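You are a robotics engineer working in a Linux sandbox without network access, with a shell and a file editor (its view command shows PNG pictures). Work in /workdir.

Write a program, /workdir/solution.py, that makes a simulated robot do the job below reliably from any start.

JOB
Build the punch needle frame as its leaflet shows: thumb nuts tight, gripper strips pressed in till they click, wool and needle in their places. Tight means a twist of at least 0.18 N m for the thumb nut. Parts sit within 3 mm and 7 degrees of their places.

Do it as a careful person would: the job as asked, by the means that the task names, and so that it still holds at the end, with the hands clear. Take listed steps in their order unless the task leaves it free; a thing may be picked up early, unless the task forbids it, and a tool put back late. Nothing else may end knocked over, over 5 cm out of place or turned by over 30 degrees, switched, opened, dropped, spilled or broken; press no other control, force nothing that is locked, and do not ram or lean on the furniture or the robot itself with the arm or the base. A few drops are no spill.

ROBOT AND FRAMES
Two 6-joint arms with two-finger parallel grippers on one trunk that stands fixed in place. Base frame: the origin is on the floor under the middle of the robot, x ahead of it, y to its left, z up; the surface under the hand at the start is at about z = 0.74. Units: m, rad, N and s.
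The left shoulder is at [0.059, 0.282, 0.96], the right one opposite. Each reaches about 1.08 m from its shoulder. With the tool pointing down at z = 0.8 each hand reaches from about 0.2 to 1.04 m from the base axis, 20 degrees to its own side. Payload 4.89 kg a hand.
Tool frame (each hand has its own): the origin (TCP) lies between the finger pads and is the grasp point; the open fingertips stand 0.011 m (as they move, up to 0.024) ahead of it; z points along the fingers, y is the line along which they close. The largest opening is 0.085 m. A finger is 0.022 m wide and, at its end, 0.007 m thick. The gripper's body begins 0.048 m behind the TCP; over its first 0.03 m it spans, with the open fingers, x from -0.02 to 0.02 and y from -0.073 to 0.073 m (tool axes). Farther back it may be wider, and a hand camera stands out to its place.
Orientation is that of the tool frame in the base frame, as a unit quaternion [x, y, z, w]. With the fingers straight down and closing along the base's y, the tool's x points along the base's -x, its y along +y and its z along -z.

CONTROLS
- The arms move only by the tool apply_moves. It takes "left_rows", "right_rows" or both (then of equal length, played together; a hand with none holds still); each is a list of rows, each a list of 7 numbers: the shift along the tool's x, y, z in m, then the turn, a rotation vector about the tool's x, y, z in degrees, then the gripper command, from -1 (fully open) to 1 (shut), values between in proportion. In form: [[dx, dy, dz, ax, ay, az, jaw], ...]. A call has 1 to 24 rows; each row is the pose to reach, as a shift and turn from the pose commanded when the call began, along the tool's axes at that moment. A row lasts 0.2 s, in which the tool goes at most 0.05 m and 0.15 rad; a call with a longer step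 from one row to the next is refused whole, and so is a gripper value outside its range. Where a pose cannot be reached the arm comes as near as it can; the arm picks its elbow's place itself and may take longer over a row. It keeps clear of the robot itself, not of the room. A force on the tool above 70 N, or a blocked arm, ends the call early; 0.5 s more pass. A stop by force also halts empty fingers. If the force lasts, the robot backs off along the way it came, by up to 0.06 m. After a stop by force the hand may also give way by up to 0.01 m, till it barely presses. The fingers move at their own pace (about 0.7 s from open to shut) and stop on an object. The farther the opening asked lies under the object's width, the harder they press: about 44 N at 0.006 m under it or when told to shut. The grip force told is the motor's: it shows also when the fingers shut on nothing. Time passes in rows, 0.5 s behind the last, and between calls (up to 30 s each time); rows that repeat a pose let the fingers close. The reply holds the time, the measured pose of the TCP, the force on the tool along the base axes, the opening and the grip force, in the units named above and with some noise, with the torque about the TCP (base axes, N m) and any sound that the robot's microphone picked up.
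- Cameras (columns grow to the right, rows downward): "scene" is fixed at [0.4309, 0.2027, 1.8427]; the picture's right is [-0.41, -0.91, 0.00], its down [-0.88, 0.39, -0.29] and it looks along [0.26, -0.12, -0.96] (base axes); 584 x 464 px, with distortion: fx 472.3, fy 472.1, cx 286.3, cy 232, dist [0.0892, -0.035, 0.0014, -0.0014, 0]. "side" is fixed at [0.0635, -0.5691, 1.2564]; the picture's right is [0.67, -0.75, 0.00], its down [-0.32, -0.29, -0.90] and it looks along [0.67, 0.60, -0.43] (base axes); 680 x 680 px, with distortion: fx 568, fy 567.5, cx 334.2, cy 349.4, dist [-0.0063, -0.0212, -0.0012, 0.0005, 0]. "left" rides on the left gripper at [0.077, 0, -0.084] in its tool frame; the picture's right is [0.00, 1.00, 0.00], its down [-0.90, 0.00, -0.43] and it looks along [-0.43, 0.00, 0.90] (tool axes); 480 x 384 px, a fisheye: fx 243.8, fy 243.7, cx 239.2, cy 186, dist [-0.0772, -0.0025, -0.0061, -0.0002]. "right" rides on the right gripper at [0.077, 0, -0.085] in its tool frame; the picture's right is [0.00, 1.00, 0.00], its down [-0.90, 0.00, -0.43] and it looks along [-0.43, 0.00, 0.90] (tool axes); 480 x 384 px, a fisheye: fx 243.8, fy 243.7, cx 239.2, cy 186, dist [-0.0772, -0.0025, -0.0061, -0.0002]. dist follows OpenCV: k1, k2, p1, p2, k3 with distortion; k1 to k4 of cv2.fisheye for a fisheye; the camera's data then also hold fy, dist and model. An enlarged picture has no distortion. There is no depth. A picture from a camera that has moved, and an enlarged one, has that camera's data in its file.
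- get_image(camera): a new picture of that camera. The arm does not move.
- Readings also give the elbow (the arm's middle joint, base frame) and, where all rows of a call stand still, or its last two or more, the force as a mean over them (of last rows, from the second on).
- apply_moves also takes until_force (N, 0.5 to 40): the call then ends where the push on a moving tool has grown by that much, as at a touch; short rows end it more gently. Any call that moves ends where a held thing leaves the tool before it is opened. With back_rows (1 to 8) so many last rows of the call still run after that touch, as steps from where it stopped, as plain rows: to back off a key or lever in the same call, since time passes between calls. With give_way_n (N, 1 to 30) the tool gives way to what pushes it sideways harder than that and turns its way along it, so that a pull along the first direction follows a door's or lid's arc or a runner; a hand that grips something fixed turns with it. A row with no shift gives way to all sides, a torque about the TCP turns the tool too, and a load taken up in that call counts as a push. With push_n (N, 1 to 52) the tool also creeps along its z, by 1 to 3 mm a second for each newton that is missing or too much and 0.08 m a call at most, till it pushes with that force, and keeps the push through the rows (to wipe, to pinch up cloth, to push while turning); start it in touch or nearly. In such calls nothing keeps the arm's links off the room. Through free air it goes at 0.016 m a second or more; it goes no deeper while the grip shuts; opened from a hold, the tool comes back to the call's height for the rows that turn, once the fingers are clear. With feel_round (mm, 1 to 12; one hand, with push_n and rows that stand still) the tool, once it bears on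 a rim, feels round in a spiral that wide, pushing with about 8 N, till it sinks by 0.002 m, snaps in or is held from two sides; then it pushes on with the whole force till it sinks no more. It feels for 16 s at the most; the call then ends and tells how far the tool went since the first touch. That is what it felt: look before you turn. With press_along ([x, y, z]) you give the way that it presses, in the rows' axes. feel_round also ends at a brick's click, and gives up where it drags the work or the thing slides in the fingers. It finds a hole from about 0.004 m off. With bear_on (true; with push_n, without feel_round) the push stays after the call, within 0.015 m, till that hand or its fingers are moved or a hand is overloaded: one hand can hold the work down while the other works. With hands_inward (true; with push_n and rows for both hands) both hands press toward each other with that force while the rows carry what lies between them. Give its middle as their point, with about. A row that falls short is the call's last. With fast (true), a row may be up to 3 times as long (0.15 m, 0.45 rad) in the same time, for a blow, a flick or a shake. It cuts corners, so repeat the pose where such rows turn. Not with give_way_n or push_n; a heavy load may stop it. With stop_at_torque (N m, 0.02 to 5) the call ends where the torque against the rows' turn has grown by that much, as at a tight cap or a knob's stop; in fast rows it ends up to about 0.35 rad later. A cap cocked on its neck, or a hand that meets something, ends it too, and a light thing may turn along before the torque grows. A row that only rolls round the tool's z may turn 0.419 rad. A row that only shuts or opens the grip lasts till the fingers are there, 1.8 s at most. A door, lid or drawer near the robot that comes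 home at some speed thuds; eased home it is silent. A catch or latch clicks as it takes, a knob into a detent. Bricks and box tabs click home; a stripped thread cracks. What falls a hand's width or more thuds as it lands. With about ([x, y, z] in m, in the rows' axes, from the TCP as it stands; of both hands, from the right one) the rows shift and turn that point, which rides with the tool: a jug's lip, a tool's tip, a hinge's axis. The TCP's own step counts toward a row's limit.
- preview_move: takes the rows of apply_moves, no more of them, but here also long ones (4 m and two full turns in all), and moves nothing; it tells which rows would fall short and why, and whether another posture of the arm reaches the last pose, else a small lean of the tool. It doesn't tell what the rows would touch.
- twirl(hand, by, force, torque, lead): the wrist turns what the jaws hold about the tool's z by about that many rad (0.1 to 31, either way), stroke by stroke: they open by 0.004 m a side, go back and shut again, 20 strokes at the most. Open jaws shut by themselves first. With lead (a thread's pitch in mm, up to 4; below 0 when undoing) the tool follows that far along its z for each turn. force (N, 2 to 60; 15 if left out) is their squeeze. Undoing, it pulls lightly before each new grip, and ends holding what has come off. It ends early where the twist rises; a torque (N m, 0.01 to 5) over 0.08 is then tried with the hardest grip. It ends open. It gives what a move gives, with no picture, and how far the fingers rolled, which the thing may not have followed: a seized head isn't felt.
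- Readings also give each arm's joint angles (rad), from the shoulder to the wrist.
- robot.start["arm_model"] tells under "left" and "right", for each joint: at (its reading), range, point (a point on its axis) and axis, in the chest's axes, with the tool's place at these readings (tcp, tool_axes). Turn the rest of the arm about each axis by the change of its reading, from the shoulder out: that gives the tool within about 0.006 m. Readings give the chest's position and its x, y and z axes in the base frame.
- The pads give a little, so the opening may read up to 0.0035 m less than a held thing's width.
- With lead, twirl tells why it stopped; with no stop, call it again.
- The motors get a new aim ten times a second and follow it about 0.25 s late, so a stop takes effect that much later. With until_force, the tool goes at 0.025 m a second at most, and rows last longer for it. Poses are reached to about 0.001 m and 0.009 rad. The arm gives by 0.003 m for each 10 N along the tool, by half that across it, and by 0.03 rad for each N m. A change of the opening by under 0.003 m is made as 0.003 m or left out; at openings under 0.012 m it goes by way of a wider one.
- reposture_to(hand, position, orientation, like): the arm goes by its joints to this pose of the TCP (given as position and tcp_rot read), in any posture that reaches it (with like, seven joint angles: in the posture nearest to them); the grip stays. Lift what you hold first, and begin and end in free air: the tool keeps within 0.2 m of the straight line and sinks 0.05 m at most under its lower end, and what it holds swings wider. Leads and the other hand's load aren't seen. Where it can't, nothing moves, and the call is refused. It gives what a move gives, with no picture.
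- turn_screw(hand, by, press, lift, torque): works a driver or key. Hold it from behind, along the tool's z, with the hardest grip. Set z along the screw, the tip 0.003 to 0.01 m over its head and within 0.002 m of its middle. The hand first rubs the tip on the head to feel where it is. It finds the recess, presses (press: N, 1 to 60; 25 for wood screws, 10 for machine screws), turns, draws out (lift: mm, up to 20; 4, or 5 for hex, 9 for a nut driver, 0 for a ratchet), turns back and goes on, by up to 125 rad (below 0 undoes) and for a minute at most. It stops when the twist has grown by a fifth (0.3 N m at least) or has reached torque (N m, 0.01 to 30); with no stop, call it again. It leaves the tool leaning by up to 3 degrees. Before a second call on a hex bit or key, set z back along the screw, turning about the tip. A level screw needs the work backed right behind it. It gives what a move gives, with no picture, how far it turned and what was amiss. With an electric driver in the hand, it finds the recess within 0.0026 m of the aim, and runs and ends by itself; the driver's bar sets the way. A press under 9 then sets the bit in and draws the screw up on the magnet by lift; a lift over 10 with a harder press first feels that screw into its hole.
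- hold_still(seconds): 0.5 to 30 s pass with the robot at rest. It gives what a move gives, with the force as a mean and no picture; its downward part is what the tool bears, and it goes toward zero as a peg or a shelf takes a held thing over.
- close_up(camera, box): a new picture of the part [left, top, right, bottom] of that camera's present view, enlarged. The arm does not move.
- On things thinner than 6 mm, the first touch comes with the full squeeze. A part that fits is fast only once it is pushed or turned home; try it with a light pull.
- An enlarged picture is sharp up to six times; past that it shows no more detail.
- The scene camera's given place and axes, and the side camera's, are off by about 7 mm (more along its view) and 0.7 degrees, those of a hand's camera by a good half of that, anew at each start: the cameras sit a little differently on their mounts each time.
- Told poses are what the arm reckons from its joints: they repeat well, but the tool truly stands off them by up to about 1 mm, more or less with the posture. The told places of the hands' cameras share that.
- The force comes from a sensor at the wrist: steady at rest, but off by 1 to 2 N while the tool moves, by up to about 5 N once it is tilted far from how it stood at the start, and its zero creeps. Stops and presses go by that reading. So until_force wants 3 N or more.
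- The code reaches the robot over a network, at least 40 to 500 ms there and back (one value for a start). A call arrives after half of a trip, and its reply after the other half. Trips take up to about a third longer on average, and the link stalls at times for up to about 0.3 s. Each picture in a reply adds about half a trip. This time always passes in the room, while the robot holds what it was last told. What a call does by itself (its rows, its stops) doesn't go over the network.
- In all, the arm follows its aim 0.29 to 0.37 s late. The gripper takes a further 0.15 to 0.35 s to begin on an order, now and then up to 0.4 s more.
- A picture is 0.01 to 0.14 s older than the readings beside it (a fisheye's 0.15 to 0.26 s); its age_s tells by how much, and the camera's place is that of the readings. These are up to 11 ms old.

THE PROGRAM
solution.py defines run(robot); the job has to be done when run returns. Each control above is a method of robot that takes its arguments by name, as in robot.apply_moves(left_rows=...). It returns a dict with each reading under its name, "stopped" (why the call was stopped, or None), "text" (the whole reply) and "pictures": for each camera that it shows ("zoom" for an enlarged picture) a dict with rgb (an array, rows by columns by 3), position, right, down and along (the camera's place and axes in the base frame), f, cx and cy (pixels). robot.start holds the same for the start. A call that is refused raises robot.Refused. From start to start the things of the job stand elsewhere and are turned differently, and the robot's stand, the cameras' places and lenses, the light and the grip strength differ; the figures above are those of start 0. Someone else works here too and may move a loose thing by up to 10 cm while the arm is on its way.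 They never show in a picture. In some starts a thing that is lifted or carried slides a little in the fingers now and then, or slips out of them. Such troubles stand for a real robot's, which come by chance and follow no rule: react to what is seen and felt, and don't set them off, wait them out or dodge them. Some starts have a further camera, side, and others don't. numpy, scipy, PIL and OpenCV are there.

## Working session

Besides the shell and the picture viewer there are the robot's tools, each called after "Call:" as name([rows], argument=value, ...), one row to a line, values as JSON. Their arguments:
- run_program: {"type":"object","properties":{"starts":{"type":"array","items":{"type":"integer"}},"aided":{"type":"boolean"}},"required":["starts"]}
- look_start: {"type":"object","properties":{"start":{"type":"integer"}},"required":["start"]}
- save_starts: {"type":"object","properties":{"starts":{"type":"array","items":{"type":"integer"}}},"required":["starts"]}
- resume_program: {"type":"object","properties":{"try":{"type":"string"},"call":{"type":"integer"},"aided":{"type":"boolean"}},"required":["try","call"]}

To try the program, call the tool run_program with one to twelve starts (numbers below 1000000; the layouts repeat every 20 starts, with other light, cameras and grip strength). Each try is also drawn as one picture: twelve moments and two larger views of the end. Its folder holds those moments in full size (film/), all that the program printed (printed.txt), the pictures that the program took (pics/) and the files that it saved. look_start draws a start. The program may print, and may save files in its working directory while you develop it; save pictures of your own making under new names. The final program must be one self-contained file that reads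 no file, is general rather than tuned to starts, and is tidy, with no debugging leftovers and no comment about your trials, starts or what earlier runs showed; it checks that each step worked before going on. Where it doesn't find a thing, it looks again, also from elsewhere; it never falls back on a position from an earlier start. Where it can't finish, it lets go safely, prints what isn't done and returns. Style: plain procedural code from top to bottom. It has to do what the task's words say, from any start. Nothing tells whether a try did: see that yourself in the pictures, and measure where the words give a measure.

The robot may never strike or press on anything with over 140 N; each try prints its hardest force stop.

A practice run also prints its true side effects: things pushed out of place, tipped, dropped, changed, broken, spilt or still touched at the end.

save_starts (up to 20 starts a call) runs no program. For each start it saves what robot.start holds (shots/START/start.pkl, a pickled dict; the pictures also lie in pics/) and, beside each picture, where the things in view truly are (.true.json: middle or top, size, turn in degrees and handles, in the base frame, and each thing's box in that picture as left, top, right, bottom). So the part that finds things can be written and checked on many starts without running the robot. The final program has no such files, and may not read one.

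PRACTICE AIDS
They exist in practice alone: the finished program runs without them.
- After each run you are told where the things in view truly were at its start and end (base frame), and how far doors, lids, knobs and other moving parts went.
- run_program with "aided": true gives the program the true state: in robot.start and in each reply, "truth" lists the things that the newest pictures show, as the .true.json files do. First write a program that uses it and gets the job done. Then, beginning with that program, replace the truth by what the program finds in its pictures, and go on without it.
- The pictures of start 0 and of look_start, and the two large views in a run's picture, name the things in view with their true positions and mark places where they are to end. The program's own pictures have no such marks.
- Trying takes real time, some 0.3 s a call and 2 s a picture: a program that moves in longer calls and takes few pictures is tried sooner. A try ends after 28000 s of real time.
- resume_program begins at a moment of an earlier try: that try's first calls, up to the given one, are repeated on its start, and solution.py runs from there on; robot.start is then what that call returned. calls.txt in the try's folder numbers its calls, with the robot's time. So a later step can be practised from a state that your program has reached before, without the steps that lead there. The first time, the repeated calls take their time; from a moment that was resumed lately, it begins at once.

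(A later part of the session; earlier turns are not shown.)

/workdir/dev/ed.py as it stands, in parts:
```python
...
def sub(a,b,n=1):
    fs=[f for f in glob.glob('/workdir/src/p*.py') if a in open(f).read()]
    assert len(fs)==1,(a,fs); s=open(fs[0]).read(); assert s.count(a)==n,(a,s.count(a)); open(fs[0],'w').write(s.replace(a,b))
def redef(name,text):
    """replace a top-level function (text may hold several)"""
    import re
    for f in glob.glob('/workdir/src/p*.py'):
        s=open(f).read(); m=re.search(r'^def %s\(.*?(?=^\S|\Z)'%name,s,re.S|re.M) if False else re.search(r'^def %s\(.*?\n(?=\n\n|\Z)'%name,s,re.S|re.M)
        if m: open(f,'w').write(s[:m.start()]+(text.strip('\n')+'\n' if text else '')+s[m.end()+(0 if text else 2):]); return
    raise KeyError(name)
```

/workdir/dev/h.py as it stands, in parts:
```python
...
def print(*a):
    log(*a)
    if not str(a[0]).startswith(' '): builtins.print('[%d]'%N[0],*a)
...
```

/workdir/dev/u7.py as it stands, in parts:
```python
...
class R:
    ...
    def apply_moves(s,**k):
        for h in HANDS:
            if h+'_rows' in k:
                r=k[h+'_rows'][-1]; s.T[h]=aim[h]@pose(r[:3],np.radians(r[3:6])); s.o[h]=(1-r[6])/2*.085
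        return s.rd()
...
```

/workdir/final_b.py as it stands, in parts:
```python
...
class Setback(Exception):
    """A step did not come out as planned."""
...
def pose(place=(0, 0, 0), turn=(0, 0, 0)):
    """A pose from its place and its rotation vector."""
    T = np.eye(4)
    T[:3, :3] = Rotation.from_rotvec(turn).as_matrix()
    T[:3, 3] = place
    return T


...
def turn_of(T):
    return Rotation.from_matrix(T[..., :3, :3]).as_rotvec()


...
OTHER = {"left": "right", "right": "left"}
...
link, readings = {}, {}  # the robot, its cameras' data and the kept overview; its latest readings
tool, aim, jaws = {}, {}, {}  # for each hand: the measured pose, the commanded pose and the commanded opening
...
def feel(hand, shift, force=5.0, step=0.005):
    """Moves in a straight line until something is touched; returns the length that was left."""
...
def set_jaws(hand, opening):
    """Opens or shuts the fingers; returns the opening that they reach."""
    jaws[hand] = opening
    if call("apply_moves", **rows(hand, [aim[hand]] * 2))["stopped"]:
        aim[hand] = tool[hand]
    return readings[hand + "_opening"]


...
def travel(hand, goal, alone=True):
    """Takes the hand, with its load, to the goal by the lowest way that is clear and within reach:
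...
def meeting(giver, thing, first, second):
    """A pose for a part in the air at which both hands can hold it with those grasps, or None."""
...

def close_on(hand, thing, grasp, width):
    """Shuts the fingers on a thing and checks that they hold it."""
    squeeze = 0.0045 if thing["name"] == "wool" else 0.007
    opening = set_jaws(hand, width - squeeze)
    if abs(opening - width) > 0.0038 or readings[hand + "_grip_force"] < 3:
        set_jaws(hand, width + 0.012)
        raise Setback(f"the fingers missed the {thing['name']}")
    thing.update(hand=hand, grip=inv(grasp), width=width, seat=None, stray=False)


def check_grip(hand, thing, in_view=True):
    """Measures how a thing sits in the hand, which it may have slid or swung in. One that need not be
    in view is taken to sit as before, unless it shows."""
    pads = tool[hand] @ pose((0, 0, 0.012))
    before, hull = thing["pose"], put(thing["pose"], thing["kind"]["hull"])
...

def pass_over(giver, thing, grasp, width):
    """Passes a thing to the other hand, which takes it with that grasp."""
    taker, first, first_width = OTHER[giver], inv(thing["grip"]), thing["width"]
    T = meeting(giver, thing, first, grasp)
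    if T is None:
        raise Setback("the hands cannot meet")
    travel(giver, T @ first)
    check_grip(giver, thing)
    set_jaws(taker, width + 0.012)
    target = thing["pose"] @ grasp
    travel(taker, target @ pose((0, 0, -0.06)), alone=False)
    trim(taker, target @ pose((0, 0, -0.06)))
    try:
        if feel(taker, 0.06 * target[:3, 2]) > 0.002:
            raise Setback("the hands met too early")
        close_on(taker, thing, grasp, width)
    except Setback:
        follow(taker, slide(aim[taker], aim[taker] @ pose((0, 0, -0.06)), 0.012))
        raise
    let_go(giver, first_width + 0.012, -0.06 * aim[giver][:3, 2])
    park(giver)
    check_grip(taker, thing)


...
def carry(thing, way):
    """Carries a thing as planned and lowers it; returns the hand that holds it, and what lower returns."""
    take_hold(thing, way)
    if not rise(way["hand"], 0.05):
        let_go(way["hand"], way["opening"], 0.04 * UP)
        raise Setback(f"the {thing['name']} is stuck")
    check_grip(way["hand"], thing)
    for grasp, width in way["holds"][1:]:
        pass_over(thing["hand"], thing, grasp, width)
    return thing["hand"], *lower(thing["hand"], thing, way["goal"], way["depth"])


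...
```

View /tmp/s.png

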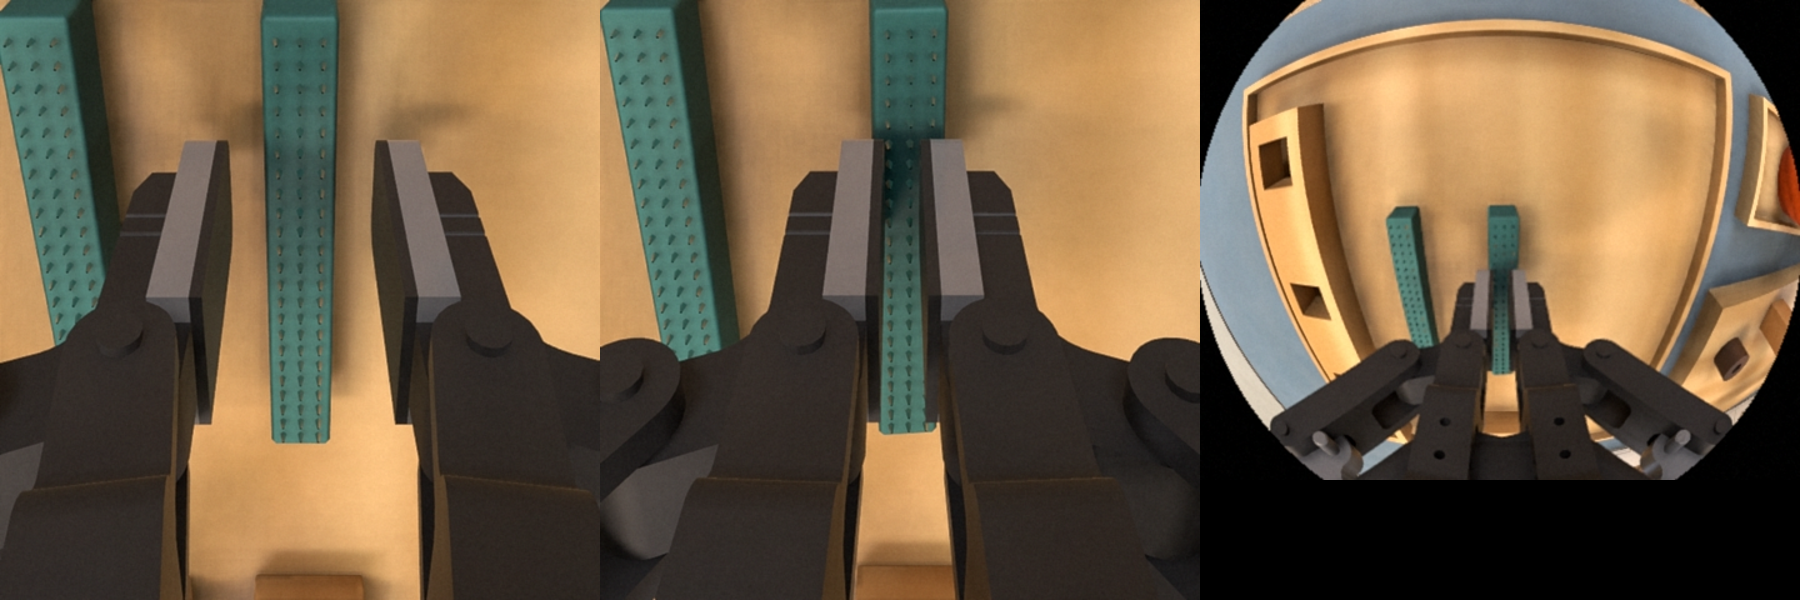

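```bash
cd /workdir && cat > solution.py <<'EOF'
import numpy as np
def run(robot):
    s = robot.start
    hand = "left"
    def show(tag, r):
        print(tag, hand, np.round(r[hand+"_position"],4), np.round(r[hand+"_tcp_rot"],3), r[hand+"_opening"], r[hand+"_contact_force"], r[hand+"_joint angles"], r.get("stopped"))
    show("start", s)
    j = 1-2*0.024/0.085
    r = robot.apply_moves(left_rows=[[0,0,0.0045*k,0,0,0,j] for k in range(1,11)], until_force=5)
    show("down", r)
    print(r["text"][:600])
    r = robot.apply_moves(left_rows=[[0,0,0,0,0,0,j]]*2)
    show("still", r)
EOF
sed -n 1,330p src/p2_see.py
```

```text
# ---------------------------------------------------------------- seeing

LENS = pose((0.077, 0, -0.0845), (0, -0.4457, 0)) @ pose(turn=(0, 0, np.pi / 2))
SIGHT = unit(np.array([-0.22, 0, 1]))  # a line of sight that passes the fingers
GOOD, CLEAR = 0.45, 0.76  # qualities of a fit: to be believed, and beyond doubt

mount = {hand: np.eye(4) for hand in HANDS}  # how each camera sits off its told place
wood = {hand: np.array([0.23, -0.37, 5.24]) for hand in HANDS}  # the base's tint in each camera


def pixels(picture, points):
    """Where points, given in the camera's frame, show in the picture."""
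    return points[..., :2] / np.maximum(points[..., 2:], 1e-3) * picture["f"] + picture["centre"]


def eye_of(picture):
    """The true pose of the camera that took a picture."""
    return picture["told"] @ mount[picture["hand"]]


def sample(image, at):
    """The image at those pixels, and which of them lie in it."""
    column, row = np.rint(at[..., 0]).astype(int), np.rint(at[..., 1]).astype(int)
    inside = (column > 2) & (row > 2) & (column < image.shape[1] - 3) & (row < image.shape[0] - 3)
    return image[row * inside, column * inside], inside


def snap(hand, points, margin=0.01):
    """An enlarged picture of the points, with a mask of what the hands leave free."""
    camera = link["cameras"][hand]
    local = put(inv(tool[hand] @ LENS), points)
    angle = np.minimum(np.arctan2(norm(local[:, :2], axis=1), local[:, 2]), 0.8)
    at = unit(local[:, :2]) * (angle * (1 + camera["dist"][0] * angle ** 2) * camera["f"])[:, None]
    height, width = camera["rgb"].shape[:2]
    half = np.clip(np.ptp(at, axis=0).max() / 2 + margin / norm(local, axis=1).min() * camera["f"], 30, 165)
    middle = (at.min(0) + at.max(0)) / 2 + [camera["cx"], camera["cy"]]
    middle = np.clip(middle, half, [width - half, height - half])
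    shot = call("close_up", camera=hand, box=[int(v) for v in (*middle - half, *middle + half)])["pictures"]["zoom"]
    axes = Rotation.from_matrix(np.stack([shot["right"], shot["down"], shot["along"]], 1))
    picture = dict(hand=hand, told=pose(shot["position"], axes.as_rotvec()), f=shot["f"],
                   centre=np.array([shot["cx"], shot["cy"]]), rgb=shot["rgb"], maps={},
                   smooth=cv2.GaussianBlur(shot["rgb"].astype(np.float32), (0, 0), 0.7))
    free = np.ones(shot["rgb"].shape[:2], np.uint8)
    for block in gripper(readings[hand + "_opening"])[:9]:
        corners = put(inv(eye_of(picture)) @ tool[hand], shell(block, 1.0, -0.002))
        at = np.clip(pixels(picture, corners), -3000, 3000).astype(np.int32)
        cv2.fillConvexPoly(free, cv2.convexHull(at), 0)
    picture["free"] = free
    picture["beside"] = [(gripper(readings[OTHER[hand] + "_opening"]), tool[OTHER[hand]])]
    return picture


def outline(kind, eye):
    """Points and directions along the edges that an eye (in the thing's frame) sees of it."""
    edges = [kind["edges"]]
    for block in kind["solids"][kind["solids"][:, 6] > 0]:
        away = (eye - block[:3])[:2]
        radius_at_eye = block[3:5].mean() + (block[4] - block[3]) * (eye[2] - block[2]) / (2 * block[5])
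        for side in (-1, 1) if norm(away) > 1.1 * abs(radius_at_eye) else ():
            angle = np.arctan2(away[1], away[0]) + side * np.arccos(radius_at_eye / norm(away))
            out = np.array([np.cos(angle), np.sin(angle), 0])
            edges.append(stroke(block[:3] + out * block[3] - UP * block[5],
                                block[:3] + out * block[4] + UP * block[5], kind["spacing"]))
    edges = np.vstack(edges)
    return edges[~hidden(kind["own"], edges[:, :3], eye, 0.0003)]


def screens(picture, thing):
    """What may hide a thing in a picture: the other things, held or not, and the other hand."""
    return pack(picture["beside"] + [(t["kind"]["solids"], t["pose"]) for t in things if t is not thing])


def unhidden(picture, screen, seen_as, points):
    """Which of a thing's points show; seen_as is its pose in the camera's frame."""
    eye = eye_of(picture)
    free, inside = sample(picture["free"], pixels(picture, put(seen_as, points)))
    return inside & (free > 0) & ~hidden(screen, put(eye @ seen_as, points), eye[:3, 3], 0.0007)


def match_edges(picture, kind, screen, seen_as, width):
    """Pairs the outline with the steps in colour nearby: points, normals, pixels and weights."""
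    edges = outline(kind, inv(seen_as)[:3, 3])
    edges = edges[unhidden(picture, screen, seen_as, edges[:, :3])]
    at = pixels(picture, put(seen_as, edges[:, :3]))
    along = unit(pixels(picture, put(seen_as, edges[:, :3] + 1e-4 * edges[:, 3:])) - at)
    normal = along[:, ::-1] * [1, -1]
    if not len(edges):
        return edges[:, :3], normal, at, np.zeros(0)
    offsets = np.arange(-int(2.5 * width) - 3, int(2.5 * width) + 4)
    profile = 0
    for aside in (-1.2, 0, 1.2):
        line = ((at + aside * along)[:, None] + offsets[:, None] * normal[:, None]).astype(np.float32)
        profile += cv2.remap(picture["smooth"], line, None, cv2.INTER_LINEAR, borderMode=cv2.BORDER_REPLICATE) / 3
    change = norm(profile[:, 2:] - profile[:, :-2], axis=2)
    before, here, after = change[:, :-2], change[:, 1:-1], change[:, 2:]
    peak = (here > before) & (here >= after) & (here > 7)
    offsets = offsets[2:-2] + peak * 0.5 * (before - after) / np.minimum(before - 2 * here + after, -1e-6)
    best = np.arange(len(at)), (np.minimum(here * peak, 60) * np.exp(-0.5 * (offsets / (1.5 * width)) ** 2)).argmax(1)
    return edges[:, :3], normal, at + offsets[best][:, None] * normal, np.minimum((here * peak)[best], 40) / 40


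def align(views, seen_as, leeway, reach):
    """Fits x so that for each of the views (picture, thing) the thing, at its pose seen_as(x) in the camera's
    frame, meets the edges. leeway is how far each x is likely from 0; reach is how far off the edges may be, in m."""
    x, leeway = np.zeros(len(leeway)), np.array(leeway)
    screen = [screens(picture, thing) for picture, thing in views]
    widest = max(reach * p["f"] / norm(put(T, t["kind"]["middle"])) for (p, t), T in zip(views, seen_as(x)))
    for width in np.r_[np.geomspace(max(widest, 1.5), 1, 6), 1]:
        pairs = [match_edges(p, t["kind"], s, T, width) for (p, t), s, T in zip(views, screen, seen_as(x))]

        def misfit(x):
            return np.concatenate([((pixels(p, put(T, points)) - at) * normal).sum(1)
                                   for (p, _), T, (points, normal, at, _) in zip(views, seen_as(x), pairs)])

        errors, strength, step = misfit(x), np.concatenate([pair[3] for pair in pairs]), 0 * x
        slopes = np.stack([(misfit(x + 1e-5 * axis) - errors) / 1e-5 for axis in np.eye(len(x))], 1)
        for _ in range(6):
            weights = 0.1 * strength / (1 + ((errors + slopes @ step) / width) ** 2) ** 2 / width
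            normal_matrix = slopes.T @ (slopes * weights[:, None]) + np.diag(leeway ** -2.0)
            step = -np.linalg.solve(normal_matrix, slopes.T @ (weights * errors) + x / leeway ** 2)
        x = x + step
    return x


def tints(rgb):
    """Colours as log red/green, log blue/green and log green."""
    logs = np.log(rgb.astype(np.float32) + 8)
    return np.stack([logs[..., 0] - logs[..., 1], logs[..., 2] - logs[..., 1], logs[..., 1]], -1)


def likeness(rgb, hand, kind, lenience=1.0):
    """From 0 to 1: how well colours go with that kind of thing."""
    tint, spread = kind["tint"]
    spread = spread * lenience * np.interp(rgb[..., :1], (240, 253), (1, 1.8))
    return np.exp(-(((tints(rgb) - wood[hand] - tint) / spread) ** 2).sum(-1) ** 2 / 8)


def quality(picture, parts):
    """From 0 to 1: how well the picture's edges and colours bear out the parts at their poses."""
    found = []
    for part in parts:
        kind, seen_as, screen = part["kind"], inv(eye_of(picture)) @ part["pose"], screens(picture, part)
        slack = max(1.2, 0.0007 * picture["f"] / norm(put(seen_as, kind["middle"])))
        points, normal, at, strength = match_edges(picture, kind, screen, seen_as, slack / 1.2)
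        met = (norm(pixels(picture, put(seen_as, points)) - at, axis=1) < slack) * np.minimum(2 * strength, 1)
        skin = kind["skin"][~hidden(kind["own"], kind["skin"], inv(seen_as)[:3, 3], 0.0003)]
        skin = skin[unhidden(picture, screen, seen_as, skin)]
        colours = sample(picture["smooth"], pixels(picture, put(seen_as, skin)))[0]
        found.append((met, normal, likeness(colours, picture["hand"], kind)))
    met, normal, alike = (np.concatenate(column) for column in zip(*found))
    if len(met) < 20 or len(alike) < 3:
        return 0.0
    by_direction = inv(normal.T @ normal + np.eye(2)) @ ((normal.T * met) @ normal + 0.5 * np.eye(2))
    weakest = np.linalg.eigvals(by_direction).real.min()
    return met.mean() ** 0.65 * weakest ** 0.35 * min(1, (0.7 if parts[0].get("hand") else 0.5) + alike.mean())


def refit(pictures, thing, leeway, reach, frame=None):
    """Corrects a thing's pose (the base's with the legs and rails on it); leeway holds for shifts and turns
    in frame (default: about its middle, in base axes). Returns the worst of the pictures' qualities."""
    frame = pose(middle_of(thing)) if frame is None else frame
    move(thing, thing["pose"])
    parts = [thing] + [t for t in riders(thing) if t["name"] in ("leg", "long rail", "short rail")]
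    views = list(itertools.product(pictures, parts))
    chains = [(inv(eye_of(p)) @ frame, inv(frame) @ t["pose"]) for p, t in views]

    def seen_as(x):
        change = pose(x[:3], x[3:])
        return [outer @ change @ inner for outer, inner in chains]

    x = align(views, seen_as, leeway, reach)
    move(thing, frame @ pose(x[:3], x[3:]) @ chains[0][1])
    return min(quality(picture, parts) for picture in pictures)


def settle(pictures, thing, leeway, scatter, tries, frame=None, enough=CLEAR):
    """Refits a thing, and until the fit is good enough does so again from poses scattered around; keeps the best."""
    frame = pose(middle_of(thing)) if frame is None else frame
    start, chance = thing["pose"], np.random.default_rng(0)
    best = (-1, 0.0, start)
    for k in range(tries):
        size = 0 if k < 2 else 0.3 + 0.7 * k / tries
        x = size * chance.normal(size=6) * scatter
        around = best[2] if k % 2 else start
        thing["pose"] = frame @ pose(x[:3], x[3:]) @ inv(frame) @ around
        score = refit(pictures, thing, leeway, 0.003, frame)
        change = inv(frame) @ thing["pose"] @ inv(start) @ frame
        far = norm(np.r_[change[:3, 3], turn_of(change)] / np.add(scatter, leeway))
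        best = max(best, (score - 0.04 * far, score, thing["pose"]), key=lambda trial: trial[0])
        if best[1] > enough:
            break
    move(thing, best[2])
    return best[1]


def coarse_maps(picture, scale):
    """The picture shrunk, and for eight directions how clear an edge runs near each pixel."""
    if scale not in picture["maps"]:
        small = cv2.resize(picture["smooth"], None, fx=scale, fy=scale, interpolation=cv2.INTER_AREA)
        dx, dy = (cv2.Sobel(small, -1, *order) / 4 for order in ((1, 0), (0, 1)))
        change = [norm(np.cos(a) * dx + np.sin(a) * dy, axis=2) for a in np.arange(8) * np.pi / 8]
        clear = np.clip((np.stack(change, -1) - np.stack(change[4:] + change[:4], -1) - 4) / 24, 0, 1)
        clear = 0.6 * cv2.dilate(clear, np.ones((3, 3))) + 0.4 * clear
        free = cv2.resize(picture["free"], small.shape[1::-1], interpolation=cv2.INTER_NEAREST)
        picture["maps"][scale] = small, np.float32(np.vstack(clear.transpose(2, 0, 1))), np.float32(free)
    return picture["maps"][scale]


def guesses(picture, name, around, radius, upset=False):
    """Likely poses of such a thing within radius of a point, each after its rough score.
    An upset thing may lie on any side, and on top of others; a long one may lean on them.
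    In a narrow search for it, colours that are somewhat off will do."""
    kind, eye = KINDS[name], eye_of(picture)
    view, step = inv(eye), np.clip(kind["size"] / 50, 0.002, 0.006)
    scale = min(1.0, round(2 * norm(eye[:3, 3] - around) / picture["f"] / step * 20) / 20 + 0.05)
    small, clear, free = coarse_maps(picture, scale)
    somewhat = 0.6 * likeness(small, picture["hand"], kind, 1.8) * (upset and radius < 0.15)
    alike = np.float32(np.maximum(likeness(small, picture["hand"], kind), somewhat)) * free
    alike_nearby = cv2.dilate(alike, np.ones([int(0.032 / step) + 1] * 2))
    spots = grid(*[np.arange(-radius, radius + step, step) + middle for middle in around[:2]], [TABLE])
    spots = spots[distances(pack(furniture.values()), spots + 0.01 * UP).min(0) > 0]
    if name not in FIXTURES:
        spots[:, 2] = floor_at(spots)
    if upset:
        tops = np.c_[spots[:, :2], top_at(spots, 0.3 * kind["size"])]
        spots = np.vstack([spots, tops[tops[:, 2] > TABLE + 0.04]])
    beside_tall = upset and (top_at(spots, 0.4 * kind["size"]) > spots[:, 2] + 0.06)

    def where(points, shifts):
        """The shrunk picture's pixels of the points, for each of the shifts."""
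        local = [np.add.outer(a, b, dtype=np.float32) for a, b in zip(put(view, shifts).T, view[:3, :3] @ points.T)]
        zoom, centre = np.float32(picture["f"] * scale) / local[2], np.float32((picture["centre"] + 0.5) * scale - 0.5)
        return local[0] * zoom + centre[0], local[1] * zoom + centre[1]

    def read(image, at):
        return cv2.remap(image, *at, cv2.INTER_NEAREST)

    found, rests = [], kind["rests"][:None if upset else 1]
    slopes = (0.4, 0.65) if upset and kind["size"] > 0.15 else ()
    leaning = [resting(kind["hull"], pose(turn=(0, slope, 0)) @ rest) for slope in slopes for rest in rests]
    for k, rest in enumerate(rests + leaning):
        upright = rest[2, 2] > 0.99
        span = 2 * np.pi / (kind["folds"] if upright else 1)
        extent = norm(put(rest, kind["hull"])[:, :2], axis=1).max()
        count = 1 if upright and kind["folds"] > 4 else int(span * extent / step / 1.5) + 1
        yaws = np.linspace(0, span, count, endpoint=False)
        hopeful, inside = sample(alike_nearby, np.hstack(where(put(rest, [kind["middle"]]), spots)))
        places = spots[inside & (hopeful > 0.5) & (beside_tall | (k < len(rests)))]
        tiles = np.floor((places[:, :2] - around[:2]) / max(0.08, extent) + 0.5) @ [1, 100]
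        for tile, yaw in itertools.product(np.unique(tiles), yaws):
            shifts = places[tiles == tile]
            T = flat(0, 0, 0, yaw) @ rest
            local_eye = put(inv(T), eye[:3, 3] - shifts.mean(0))
            skin = kind["skin"][::len(kind["skin"]) // 60 + 1]
            at = where(put(T, skin[~hidden(kind["own"], skin, local_eye, 0.0003)]), shifts)
            colour = np.minimum(read(alike, at).sum(1) / np.maximum(read(free, at).sum(1), 1) / 0.7, 1)
            shifts, colour = shifts[colour > 0.5], colour[colour > 0.5]
            if not len(shifts):
                continue
            edges = outline(kind, local_eye)
            edges = edges[::len(edges) // 70 + 1]
            at = where(put(T, edges[:, :3]), shifts)
            ahead = where(put(T, edges[:, :3] + 1e-3 * edges[:, 3:]), shifts[:1])
            direction = np.rint(np.arctan2(at[0][:1] - ahead[0], ahead[1] - at[1][:1]) * 8 / np.pi) % 8
            shown = read(free, at)
            edge = (read(clear, (at[0], at[1] + direction * len(free))) * shown).sum(1)
            scores = colour * edge / np.maximum(shown.sum(1), 0.8 * len(edges))
            found += [(scores[i], k, shifted(T, shifts[i])) for i in np.argsort(-scores)[:40] if scores[i] > 0.25]
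    best, tried, sides = [], [], []
    for score, k, T in sorted(found, key=lambda entry: -entry[0]):
        wanted = len(best) < 10 or sides.count(k) < 2
        if wanted and all(norm((T - S)[:3, 3]) > 4 * step or (T * S)[:3, :3].sum() < 2.7 for S in tried):
            tried.append(T)
            if all(may_be_pushed_aside(t, name) or sunk_in(dict(kind=kind, pose=T), t) < 0.35 for t in named(*HOLDS)):
                best.append((score, T))
                sides.append(k)
    return best


def upset_guesses(picture, name, around, radius):
    """The guesses for an upset thing, also as it would come to rest along the same line of sight."""
    kind, eye = KINDS[name], eye_of(picture)[:3, 3]
    for score, T in guesses(picture, name, around, radius, True):
        if kind["size"] > 0.15 and abs(T[2, 0]) > 0.3:
            upper = kind["balls"][put(T, kind["hull"])[:, 2] > put(T, kind["middle"])[2]]
            if clearance(obstacles(), T, upper, 0.015) < 0.015:
                yield score, T
            continue
        rested, middle = come_to_rest(kind, T), put(T, kind["middle"])
        lift = (put(rested, kind["middle"]) - middle)[2]
        if lift > -0.015:
            yield score, T
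        if abs(lift) > 0.002:
            nearer = (eye - middle) * lift / (eye - middle)[2]
            yield score, come_to_rest(kind, shifted(T, nearer * [1, 1, 0]))
            yield score, shifted(rested, nearer * [1, 1, 0])


# Leeways: how far a pose is likely to be off, as three shifts and three turns.
LEVEL = (0.01, 0.01, 0.001, 0.002, 0.002, 0.1)
UNSURE = (0.01, 0.01, 0.008, 0.015, 0.015, 0.1)
CLOSE = (0.002, 0.002, 0.001, 0.002, 0.002, 0.02)
SWAYING = (0.002, 0.002, 0.0001, 0.001, 0.001, 0.005)
# Stages of a fit (bar, leeway, scatter, tries): flat or anyhow on the table; unmoved, slid or swung in the fingers.
LYING = [(0, (0.004, 0.004, 0.001, 0.002, 0.002, 0.04), (0.004, 0.004, 0.001, 0, 0, 0.04), 6),
         (CLEAR, (0.005, 0.005, 0.005, 0.04, 0.04, 0.05), (0.005, 0.005, 0.005, 0.06, 0.06, 0.06), 16)]
HELD = [(0, (0.001, 0.0005, 0.0003, 0.002, 0.003, 0.004), (0, 0, 0, 0, 0, 0), 1),
        (CLEAR, (0.003, 0.001, 0.001, 0.004, 0.03, 0.01), (0.007, 0, 0.007, 0, 0.15, 0), 36),
        (GOOD, (0.003, 0.001, 0.003, 0.004, 0.1, 0.01), (0.007, 0, 0.007, 0, 0.9, 0), 50)]


def lies_low(kind, T):
    """Whether a thing lies flat on the table or a floor."""
    return np.abs(T[2, :3]).max() > 0.9999 and put(T, kind["hull"])[:, 2].min() < floor_at(T[None, :3, 3])[0] + 0.002


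def spot(views, name, upset=False, leeway=LEVEL):
    """Adds and returns the clearest such thing, not known yet, in the views (picture, point, radius); or None."""
    kind, trials, finds = KINDS[name], [], []
    reach, scatter = np.clip(kind["size"] / 60, 0.002, 0.005), max(0.003, kind["size"] / 30)
    for picture, around, radius in views:
        for rough, T in (upset_guesses if upset else guesses)(picture, name, around, radius):
            trial, raised = dict(name=name, kind=kind, pose=T), upset and not lies_low(kind, T)
            score = refit([picture], trial, UNSURE if raised else leeway, reach)
            if score > (0.3 if raised else GOOD) and has_room(trial):
                trials.append((score + 2 * rough, rough, picture, trial, raised))
    for _, rough, picture, trial, raised in sorted(trials, key=lambda entry: -entry[0])[:5 if upset else 1]:
        spread = (scatter, scatter, 0.005 * raised, 0, 0, 0.01)
        score = settle([picture], trial, UNSURE if raised else leeway, spread, 30, enough=0.9)
        if score > GOOD and has_room(trial):
```

Call:
resume_program(try="039_start180", call=731)

```text
start 180: the program ran to its end; ended at 1746 s after 2 calls; force stops 0; side effects: none; picture: runs/043_start180/film.png
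truly, at the start (base frame, m): frame base middle [0.799, 0.06, 0.763], turned -88.0 degrees; frame leg middle [0.61, -0.349, 0.813], turned -90.0 degrees; frame leg middle [0.682, -0.349, 0.813], turned -90.0 degrees; frame leg middle [0.754, -0.348, 0.813], turned -90.0 degrees; frame leg middle [0.826, -0.348, 0.813], turned -90.0 degrees; long rail middle [0.754, 0.491, 0.756], turned -11.0 degrees; long rail middle [0.743, 0.434, 0.756], turned -11.0 degrees; short rail middle [0.721, 0.389, 0.756], turned 166.0 degrees; short rail middle [0.721, 0.321, 0.756], turned -11.0 degrees; wool spindle middle [0.818, -0.248, 0.791], turned -90.0 degrees; rug wool cake middle [0.609, -0.042, 0.767], turned -59.0 degrees; rug needle middle [0.818, -0.293, 0.809], turned -90.0 degrees; thumb nut middle [0.623, 0.197, 0.754], turned -94.0 degrees; thumb nut middle [0.561, 0.1, 0.748], turned 41.0 degrees; thumb nut middle [0.638, 0.106, 0.754], turned 159.0 degrees; thumb nut middle [0.612, 0.024, 0.754], turned -94.0 degrees
truly, at the end (base frame, m): frame base middle [0.799, 0.061, 0.763], turned -88.0 degrees; frame leg middle [0.718, -0.026, 0.81], turned -90.0 degrees; frame leg middle [0.708, 0.204, 0.81], turned -90.0 degrees; frame leg middle [0.888, -0.019, 0.809], turned -89.0 degrees; frame leg middle [0.878, 0.211, 0.809], turned 1.0 degrees; long rail middle [0.713, 0.089, 0.85], turned -87.0 degrees; long rail middle [0.883, 0.096, 0.849], turned -88.0 degrees; short rail middle [0.793, 0.208, 0.849], turned -178.0 degrees; short rail middle [0.803, -0.023, 0.849], turned 2.0 degrees; wool spindle middle [0.864, -0.072, 0.787], turned -147.0 degrees; rug wool cake middle [0.609, -0.042, 0.767], turned -59.0 degrees; rug needle middle [0.818, -0.293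, 0.809], turned -90.0 degrees; thumb nut middle [0.878, 0.211, 0.867], turned -110.0 degrees; thumb nut middle [0.718, -0.026, 0.868], turned -2.0 degrees; thumb nut middle [0.708, 0.204, 0.868], turned 149.0 degrees; thumb nut middle [0.888, -0.019, 0.867], turned -110.0 degrees
start left [ 0.6708 -0.251   0.8271] [ 0.     1.    -0.002 -0.001] 0.0241 [-0.6, -1.2, 0.0] [0.682, 1.267, 0.0, 0.349, 1.616, 1.566, 0.682] None
down left [ 0.6705 -0.2504  0.7823] [ 0.     1.    -0.002 -0.001] 0.0241 [-1.0, -1.1, 0.6] [0.682, 1.29, 0.0, 0.421, 1.709, 1.566, 0.682] None
clock: 1744.9
left_position: [0.6705, -0.2504, 0.7823]
left_tcp_rot: [0.0, 1.0, -0.002, -0.001]
left_contact_force: [-1.0, -1.1, 0.6]
left_wrist_torque: [0.15, -0.13, -0.01]
left_opening: 0.0241
left_grip_force: 0.0
left_joint angles: [0.682, 1.29, 0.0, 0.421, 1.709, 1.566, 0.682]
left_elbow: [0.3721, 0.1569, 1.078]
right_position: [0.3812, -0.56, 1.1007]
right_tcp_rot: [-0.002, 1.0, 0.001, -0.001]
right_contact_force: [0.3, 0.6, 0.4]
right_wrist_torque: [-0.08, 0.02, 0.03]
right_opening: 0.0241
right_grip_force: 0.1
right_joint angles: [-0.803, -0.405, 0.0, 1.995, 1.588, 1.571, -0.808]
right_
still left [ 0.6705 -0.2504  0.7825] [ 0.     1.    -0.002 -0.001] 0.0241 [-0.8, -1.1, 0.7] [0.682, 1.288, 0.0, 0.421, 1.709, 1.566, 0.682] None
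```

```bash
cd /workdir && python3 - <<'EOF'
import sys; sys.path.insert(0,'dev')
from ed import *
redef('close_on','''
def close_on(hand, thing, grasp, width):
    """Shuts the fingers on a thing and checks that they hold it. If they shut on nothing, they try a little deeper."""
    came_with, squeezing = jaws[hand], width - (0.0045 if thing["name"] == "wool" else 0.007)
    opening = set_jaws(hand, squeezing)
    if readings[hand + "_grip_force"] < 3:
        set_jaws(hand, came_with)
        feel(hand, 0.003 * aim[hand][:3, 2])
        opening = set_jaws(hand, squeezing)
    if abs(opening - width) > 0.0038 or readings[hand + "_grip_force"] < 3:
        set_jaws(hand, width + 0.012)
        raise Setback(f"the fingers missed the {thing['name']}")
    thing.update(hand=hand, grip=inv(grasp), width=width, seat=None, stray=False)
''')
sub('''def pass_over(giver, thing, grasp, width):
    """Passes a thing to the other hand, which takes it with that grasp."""
    taker, first, first_width = OTHER[giver], inv(thing["grip"]), thing["width"]
    T = meeting(giver, thing, first, grasp)
    if T is None:
        raise Setback("the hands cannot meet")
    travel(giver, T @ first)
    check_grip(giver, thing)
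    set_jaws(taker, width + 0.012)
''','''def pass_over(giver, thing, taken_with, grasp, width):
    """Passes a thing to the other hand, which takes it with that grasp. The giver's pads centre the thing:
    from the grasp that it was taken with, it can only have slid or swung between them."""
    taker, first, first_width = OTHER[giver], inv(thing["grip"]), thing["width"]
    T = meeting(giver, thing, first, grasp)
    if T is None:
        raise Setback("the hands cannot meet")
    travel(giver, T @ first)
    check_grip(giver, thing)
    slid = thing["grip"] @ taken_with
    thing["grip"] = pose(slid[:3, 3] * [1, 0, 1], turn_of(slid) * [0, 1, 0]) @ inv(taken_with)
    set_jaws(taker, width + 0.012)
''')
sub('''    for grasp, width in way["holds"][1:]:
        pass_over(thing["hand"], thing, grasp, width)
''','''    for (taken_with, _), (grasp, width) in zip(way["holds"], way["holds"][1:]):
        pass_over(thing["hand"], thing, taken_with, grasp, width)
''')
EOF
./build.sh; diff solution.py final_b.py; awk 'length>120' solution.py; sed -n 330,470p src/p2_see.py
```

```text
1609,1615c1609,1611
<     """Shuts the fingers on a thing and checks that they hold it. If they shut on nothing, they try a little deeper."""
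<     came_with, squeezing = jaws[hand], width - (0.0045 if thing["name"] == "wool" else 0.007)
<     opening = set_jaws(hand, squeezing)
<     if readings[hand + "_grip_force"] < 3:
<         set_jaws(hand, came_with)
<         feel(hand, 0.003 * aim[hand][:3, 2])
<         opening = set_jaws(hand, squeezing)
---
>     """Shuts the fingers on a thing and checks that they hold it."""
>     squeeze = 0.0045 if thing["name"] == "wool" else 0.007
>     opening = set_jaws(hand, width - squeeze)
1725,1727c1721,1722
< def pass_over(giver, thing, taken_with, grasp, width):
<     """Passes a thing to the other hand, which takes it with that grasp. The giver's pads centre the thing:
<     from the grasp that it was taken with, it can only have slid or swung between them."""
---
> def pass_over(giver, thing, grasp, width):
>     """Passes a thing to the other hand, which takes it with that grasp."""
1734,1735d1728
<     slid = thing["grip"] @ taken_with
<     thing["grip"] = pose(slid[:3, 3] * [1, 0, 1], turn_of(slid) * [0, 1, 0]) @ inv(taken_with)
1926,1927c1919,1920
<     for (taken_with, _), (grasp, width) in zip(way["holds"], way["holds"][1:]):
<         pass_over(thing["hand"], thing, taken_with, grasp, width)
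---
>     for grasp, width in way["holds"][1:]:
>         pass_over(thing["hand"], thing, grasp, width)
        if score > GOOD and has_room(trial):
            finds.append((score + rough - 0.03 * raised, trial["pose"]))
    return add(name, max(finds, key=lambda pair: pair[0])[1]) if finds else None


def relocate(picture, fixture):
    """Finds a fixture again that may have been moved; it keeps its pose unless it clearly was."""
    before, trials = fixture["pose"], []
    for _, T in [(1, before)] + guesses(picture, fixture["name"], before[:3, 3], 0.13):
        T = flat(*T[:2, 3], before[2, 3], turn_of(T)[2])
        fixture["pose"] = min((T, T @ flat(0, 0, 0, np.pi)), key=lambda T: apart(T, before)[1])
        trials.append((refit([picture], fixture, LEVEL, 0.005) + 0.03 * (not trials), fixture["pose"]))
    fixture["pose"] = max(trials, key=lambda pair: pair[0])[1]
    score = settle([picture], fixture, LEVEL, (0.01, 0.01, 0, 0, 0, 0.01), 30, enough=0.9)
    off, askew = apart(fixture["pose"], before)
    move(fixture, fixture["pose"] if score > GOOD and (off > 0.003 or askew > 0.015) else before)


def viewpoint(hand, point, distance, like):
    """A tool pose, as like the given one as reach and room allow, whose camera looks at the point."""
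    poses, costs = [], []
    for lean, yaw in itertools.product(LEANS, np.arange(-5, 7) * np.pi / 6):
        T = pose(turn=lean) @ flat(0, 0, 0, yaw) @ pose(turn=turn_of(like))
        poses.append(shifted(T, point - put(T, LENS[:3, 3] + distance * SIGHT)))
        costs.append(norm(lean) + 0.3 * abs(yaw))
    spare, _, _, joints = posture(hand, np.array(poses))
    packed, balls = obstacles(), hand_balls(hand)
    usable = (spare > 0.01) & (arm_clearance(packed, joints) > 0.02)
    for k in np.argsort(costs):
        if usable[k] and poses[k][2, 2] < -0.5 and clearance(packed, poses[k], balls, 0.02) >= 0.02:
            return poses[k]
    raise Setback(f"the {hand} hand cannot look there")


def look(hand, point, distance, radius, like=DOWN):
    """Goes to look at what lies within radius of a point."""
    travel(hand, viewpoint(hand, point, distance, like))
    return snap(hand, point + radius * np.array([[1, 0, 0], [-1, 0, 0], [0, 1, 0], [0, -1, 0]]), 0)


def calibrate(hand, base):
    """Finds how the camera truly sits on the hand, and the wood's colour, from views of the base."""
    pictures, sightings = [], []
    views = (0, 0, 0, 0.4), (1.4, 0.3, 0.04, 0.3), (0, -0.3, 0, 0.27), (-1.4, 0, -0.04, 0.3)
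    for yaw, lean, aside, distance in views:
        point = put(base["pose"], (aside, 0, 0))
        like = flat(0, 0, 0, yaw) @ DOWN @ pose(turn=(0, lean, 0))
        picture = look(hand, point, distance, 0.2, like)
        before = base["pose"]
        forget(base)
        seen = spot([(picture, before[:3, 3], 0.025)], "base", leeway=UNSURE)
        things[:] = [t for t in things if t["name"] != "base"] + [base]
        if seen:
            pictures.append(picture)
            sightings.append(inv(eye_of(picture)) @ seen["pose"])
    if len(pictures) < 3:
        raise Setback("the base does not show where it was")
    corners = shell(base["kind"]["solids"][0], 1.0)
    leeway = np.array([0.02, 0.02, 0.001, 1e-4, 1e-4, 0.1] + [0.004] * 3 + [0.008] * 3)

    def seen_as(x):
        return [inv(p["told"] @ pose(x[6:9], x[9:])) @ base["pose"] @ pose(x[:3], x[3:6]) for p in pictures]

    def misfit(x):
        errors = [pixels(p, put(T, corners)) - pixels(p, put(S, corners))
                  for p, T, S in zip(pictures, seen_as(x), sightings)]
        return np.r_[np.ravel(errors) / 3, x / leeway]

    rough = least_squares(misfit, np.zeros(12), x_scale=leeway, loss="soft_l1").x
    x = rough + align([(picture, base) for picture in pictures], lambda x: seen_as(rough + x), leeway, 0.004)
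    base["pose"], mount[hand] = base["pose"] @ pose(x[:3], x[3:6]), pose(x[6:9], x[9:])
    if min(quality(picture, [base]) for picture in pictures) < GOOD:
        raise Setback("the views of the base do not agree")
    board = grid(np.linspace(-0.12, 0.1, 20), np.linspace(-0.06, 0.06, 20), [0])
    at = pixels(pictures[0], put(inv(eye_of(pictures[0])) @ base["pose"], board))
    wood[hand] = np.median(tints(sample(pictures[0]["smooth"], at)[0]), 0)


def find_pins(pictures, strip):
    """Rolls a strip's pose to the side on which the pictures show its rows of pins."""
    kind, T = strip["kind"], strip["pose"]
    along = np.arange(0.005 - kind["size"] / 2, kind["size"] / 2 - 0.005, 0.0005)
    rolls = [turned(T, T[:3, 0] * k * np.pi / 2, middle_of(strip)) for k in range(4)]
    ripples = []
    for roll in rolls:
        ripple = 0
        for picture, row in itertools.product(pictures, (-0.0035, 0, 0.0035)):
            seen_as, strongest = inv(eye_of(picture)) @ roll, 0
            for aside, height in itertools.product((-0.0007, 0, 0.0007), (0.0145, 0.0153)):
                line = grid(along, [row + aside], [height])
                shows = unhidden(picture, screens(picture, strip), seen_as, line)
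                shows &= ~hidden(kind["own"], line, inv(seen_as)[:3, 3], 0)
                if shows.sum() > 60:
                    grey = sample(picture["rgb"], pixels(picture, put(seen_as, line[shows])))[0].mean(1)
                    steps = np.clip(np.diff(grey), -60, 60)
                    strongest = max(strongest, abs((steps * np.exp(2j * np.pi * along[shows][1:] / 0.004)).mean()))
            ripple += strongest
        ripples.append(ripple)
    if max(ripples) < 2:
        ripples = [-roll[2, 2] for roll in rolls]
    strip["pose"] = rolls[int(np.argmax(ripples))]


def nearer_hand(point):
    return "left" if point[1] > 0.05 else "right"


def picture_of(hand, thing, margin=0.02):
    return snap(hand, put(thing["pose"], thing["kind"]["hull"]), margin)


def two_views(hand, thing, margin):
    """Pictures of a thing from aslant and from above."""
    yaw, pictures = np.arcsin(length_of(thing)[1]), []
    for lean in ((0.4 * HANDS[hand], 0, 0), (0, 0, 0)):
        like = flat(0, 0, 0, yaw) @ DOWN @ pose(turn=lean)
        travel(hand, viewpoint(hand, middle_of(thing), 0.19 + 0.35 * thing["kind"]["size"], like))
        pictures.append(picture_of(hand, thing, margin))
    return pictures


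def measure(pictures, thing, stages=LYING, frame=None):
    """Fits a thing in stages that give it more and more freedom, and returns the quality of the fit. A stage is
    run only if the quality so far is under its bar, and counts only if it does clearly better."""
    start, score = thing["pose"], -1
    for bar, leeway, scatter, tries in stages:
        if score < bar:
            kept, thing["pose"] = thing["pose"], thing["pose"] if score > GOOD else start
            freer = settle(pictures, thing, leeway, scatter, tries, frame)
            thing["pose"], score = (thing["pose"], freer) if freer > score + 0.06 else (kept, score)
    return score


def share_shown(picture, thing):
    """How much of a thing's outline a picture would show."""
    seen_as = inv(eye_of(picture)) @ thing["pose"]
    edges = outline(thing["kind"], inv(seen_as)[:3, 3])
    return unhidden(picture, screens(picture, thing), seen_as, edges[:, :3]).mean()


def scan_along(picture, thing, pads):
```

```bash
cd /workdir && cp solution.py final_c.py && rm -rf src_c && cp -r src src_c && md5sum solution.py && python3 -m pyflakes solution.py 2>&1 | head
```

```text
ac3b7006e0f9af8d45bab98cafab81f3  solution.py
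python3.13: No module named pyflakes
```

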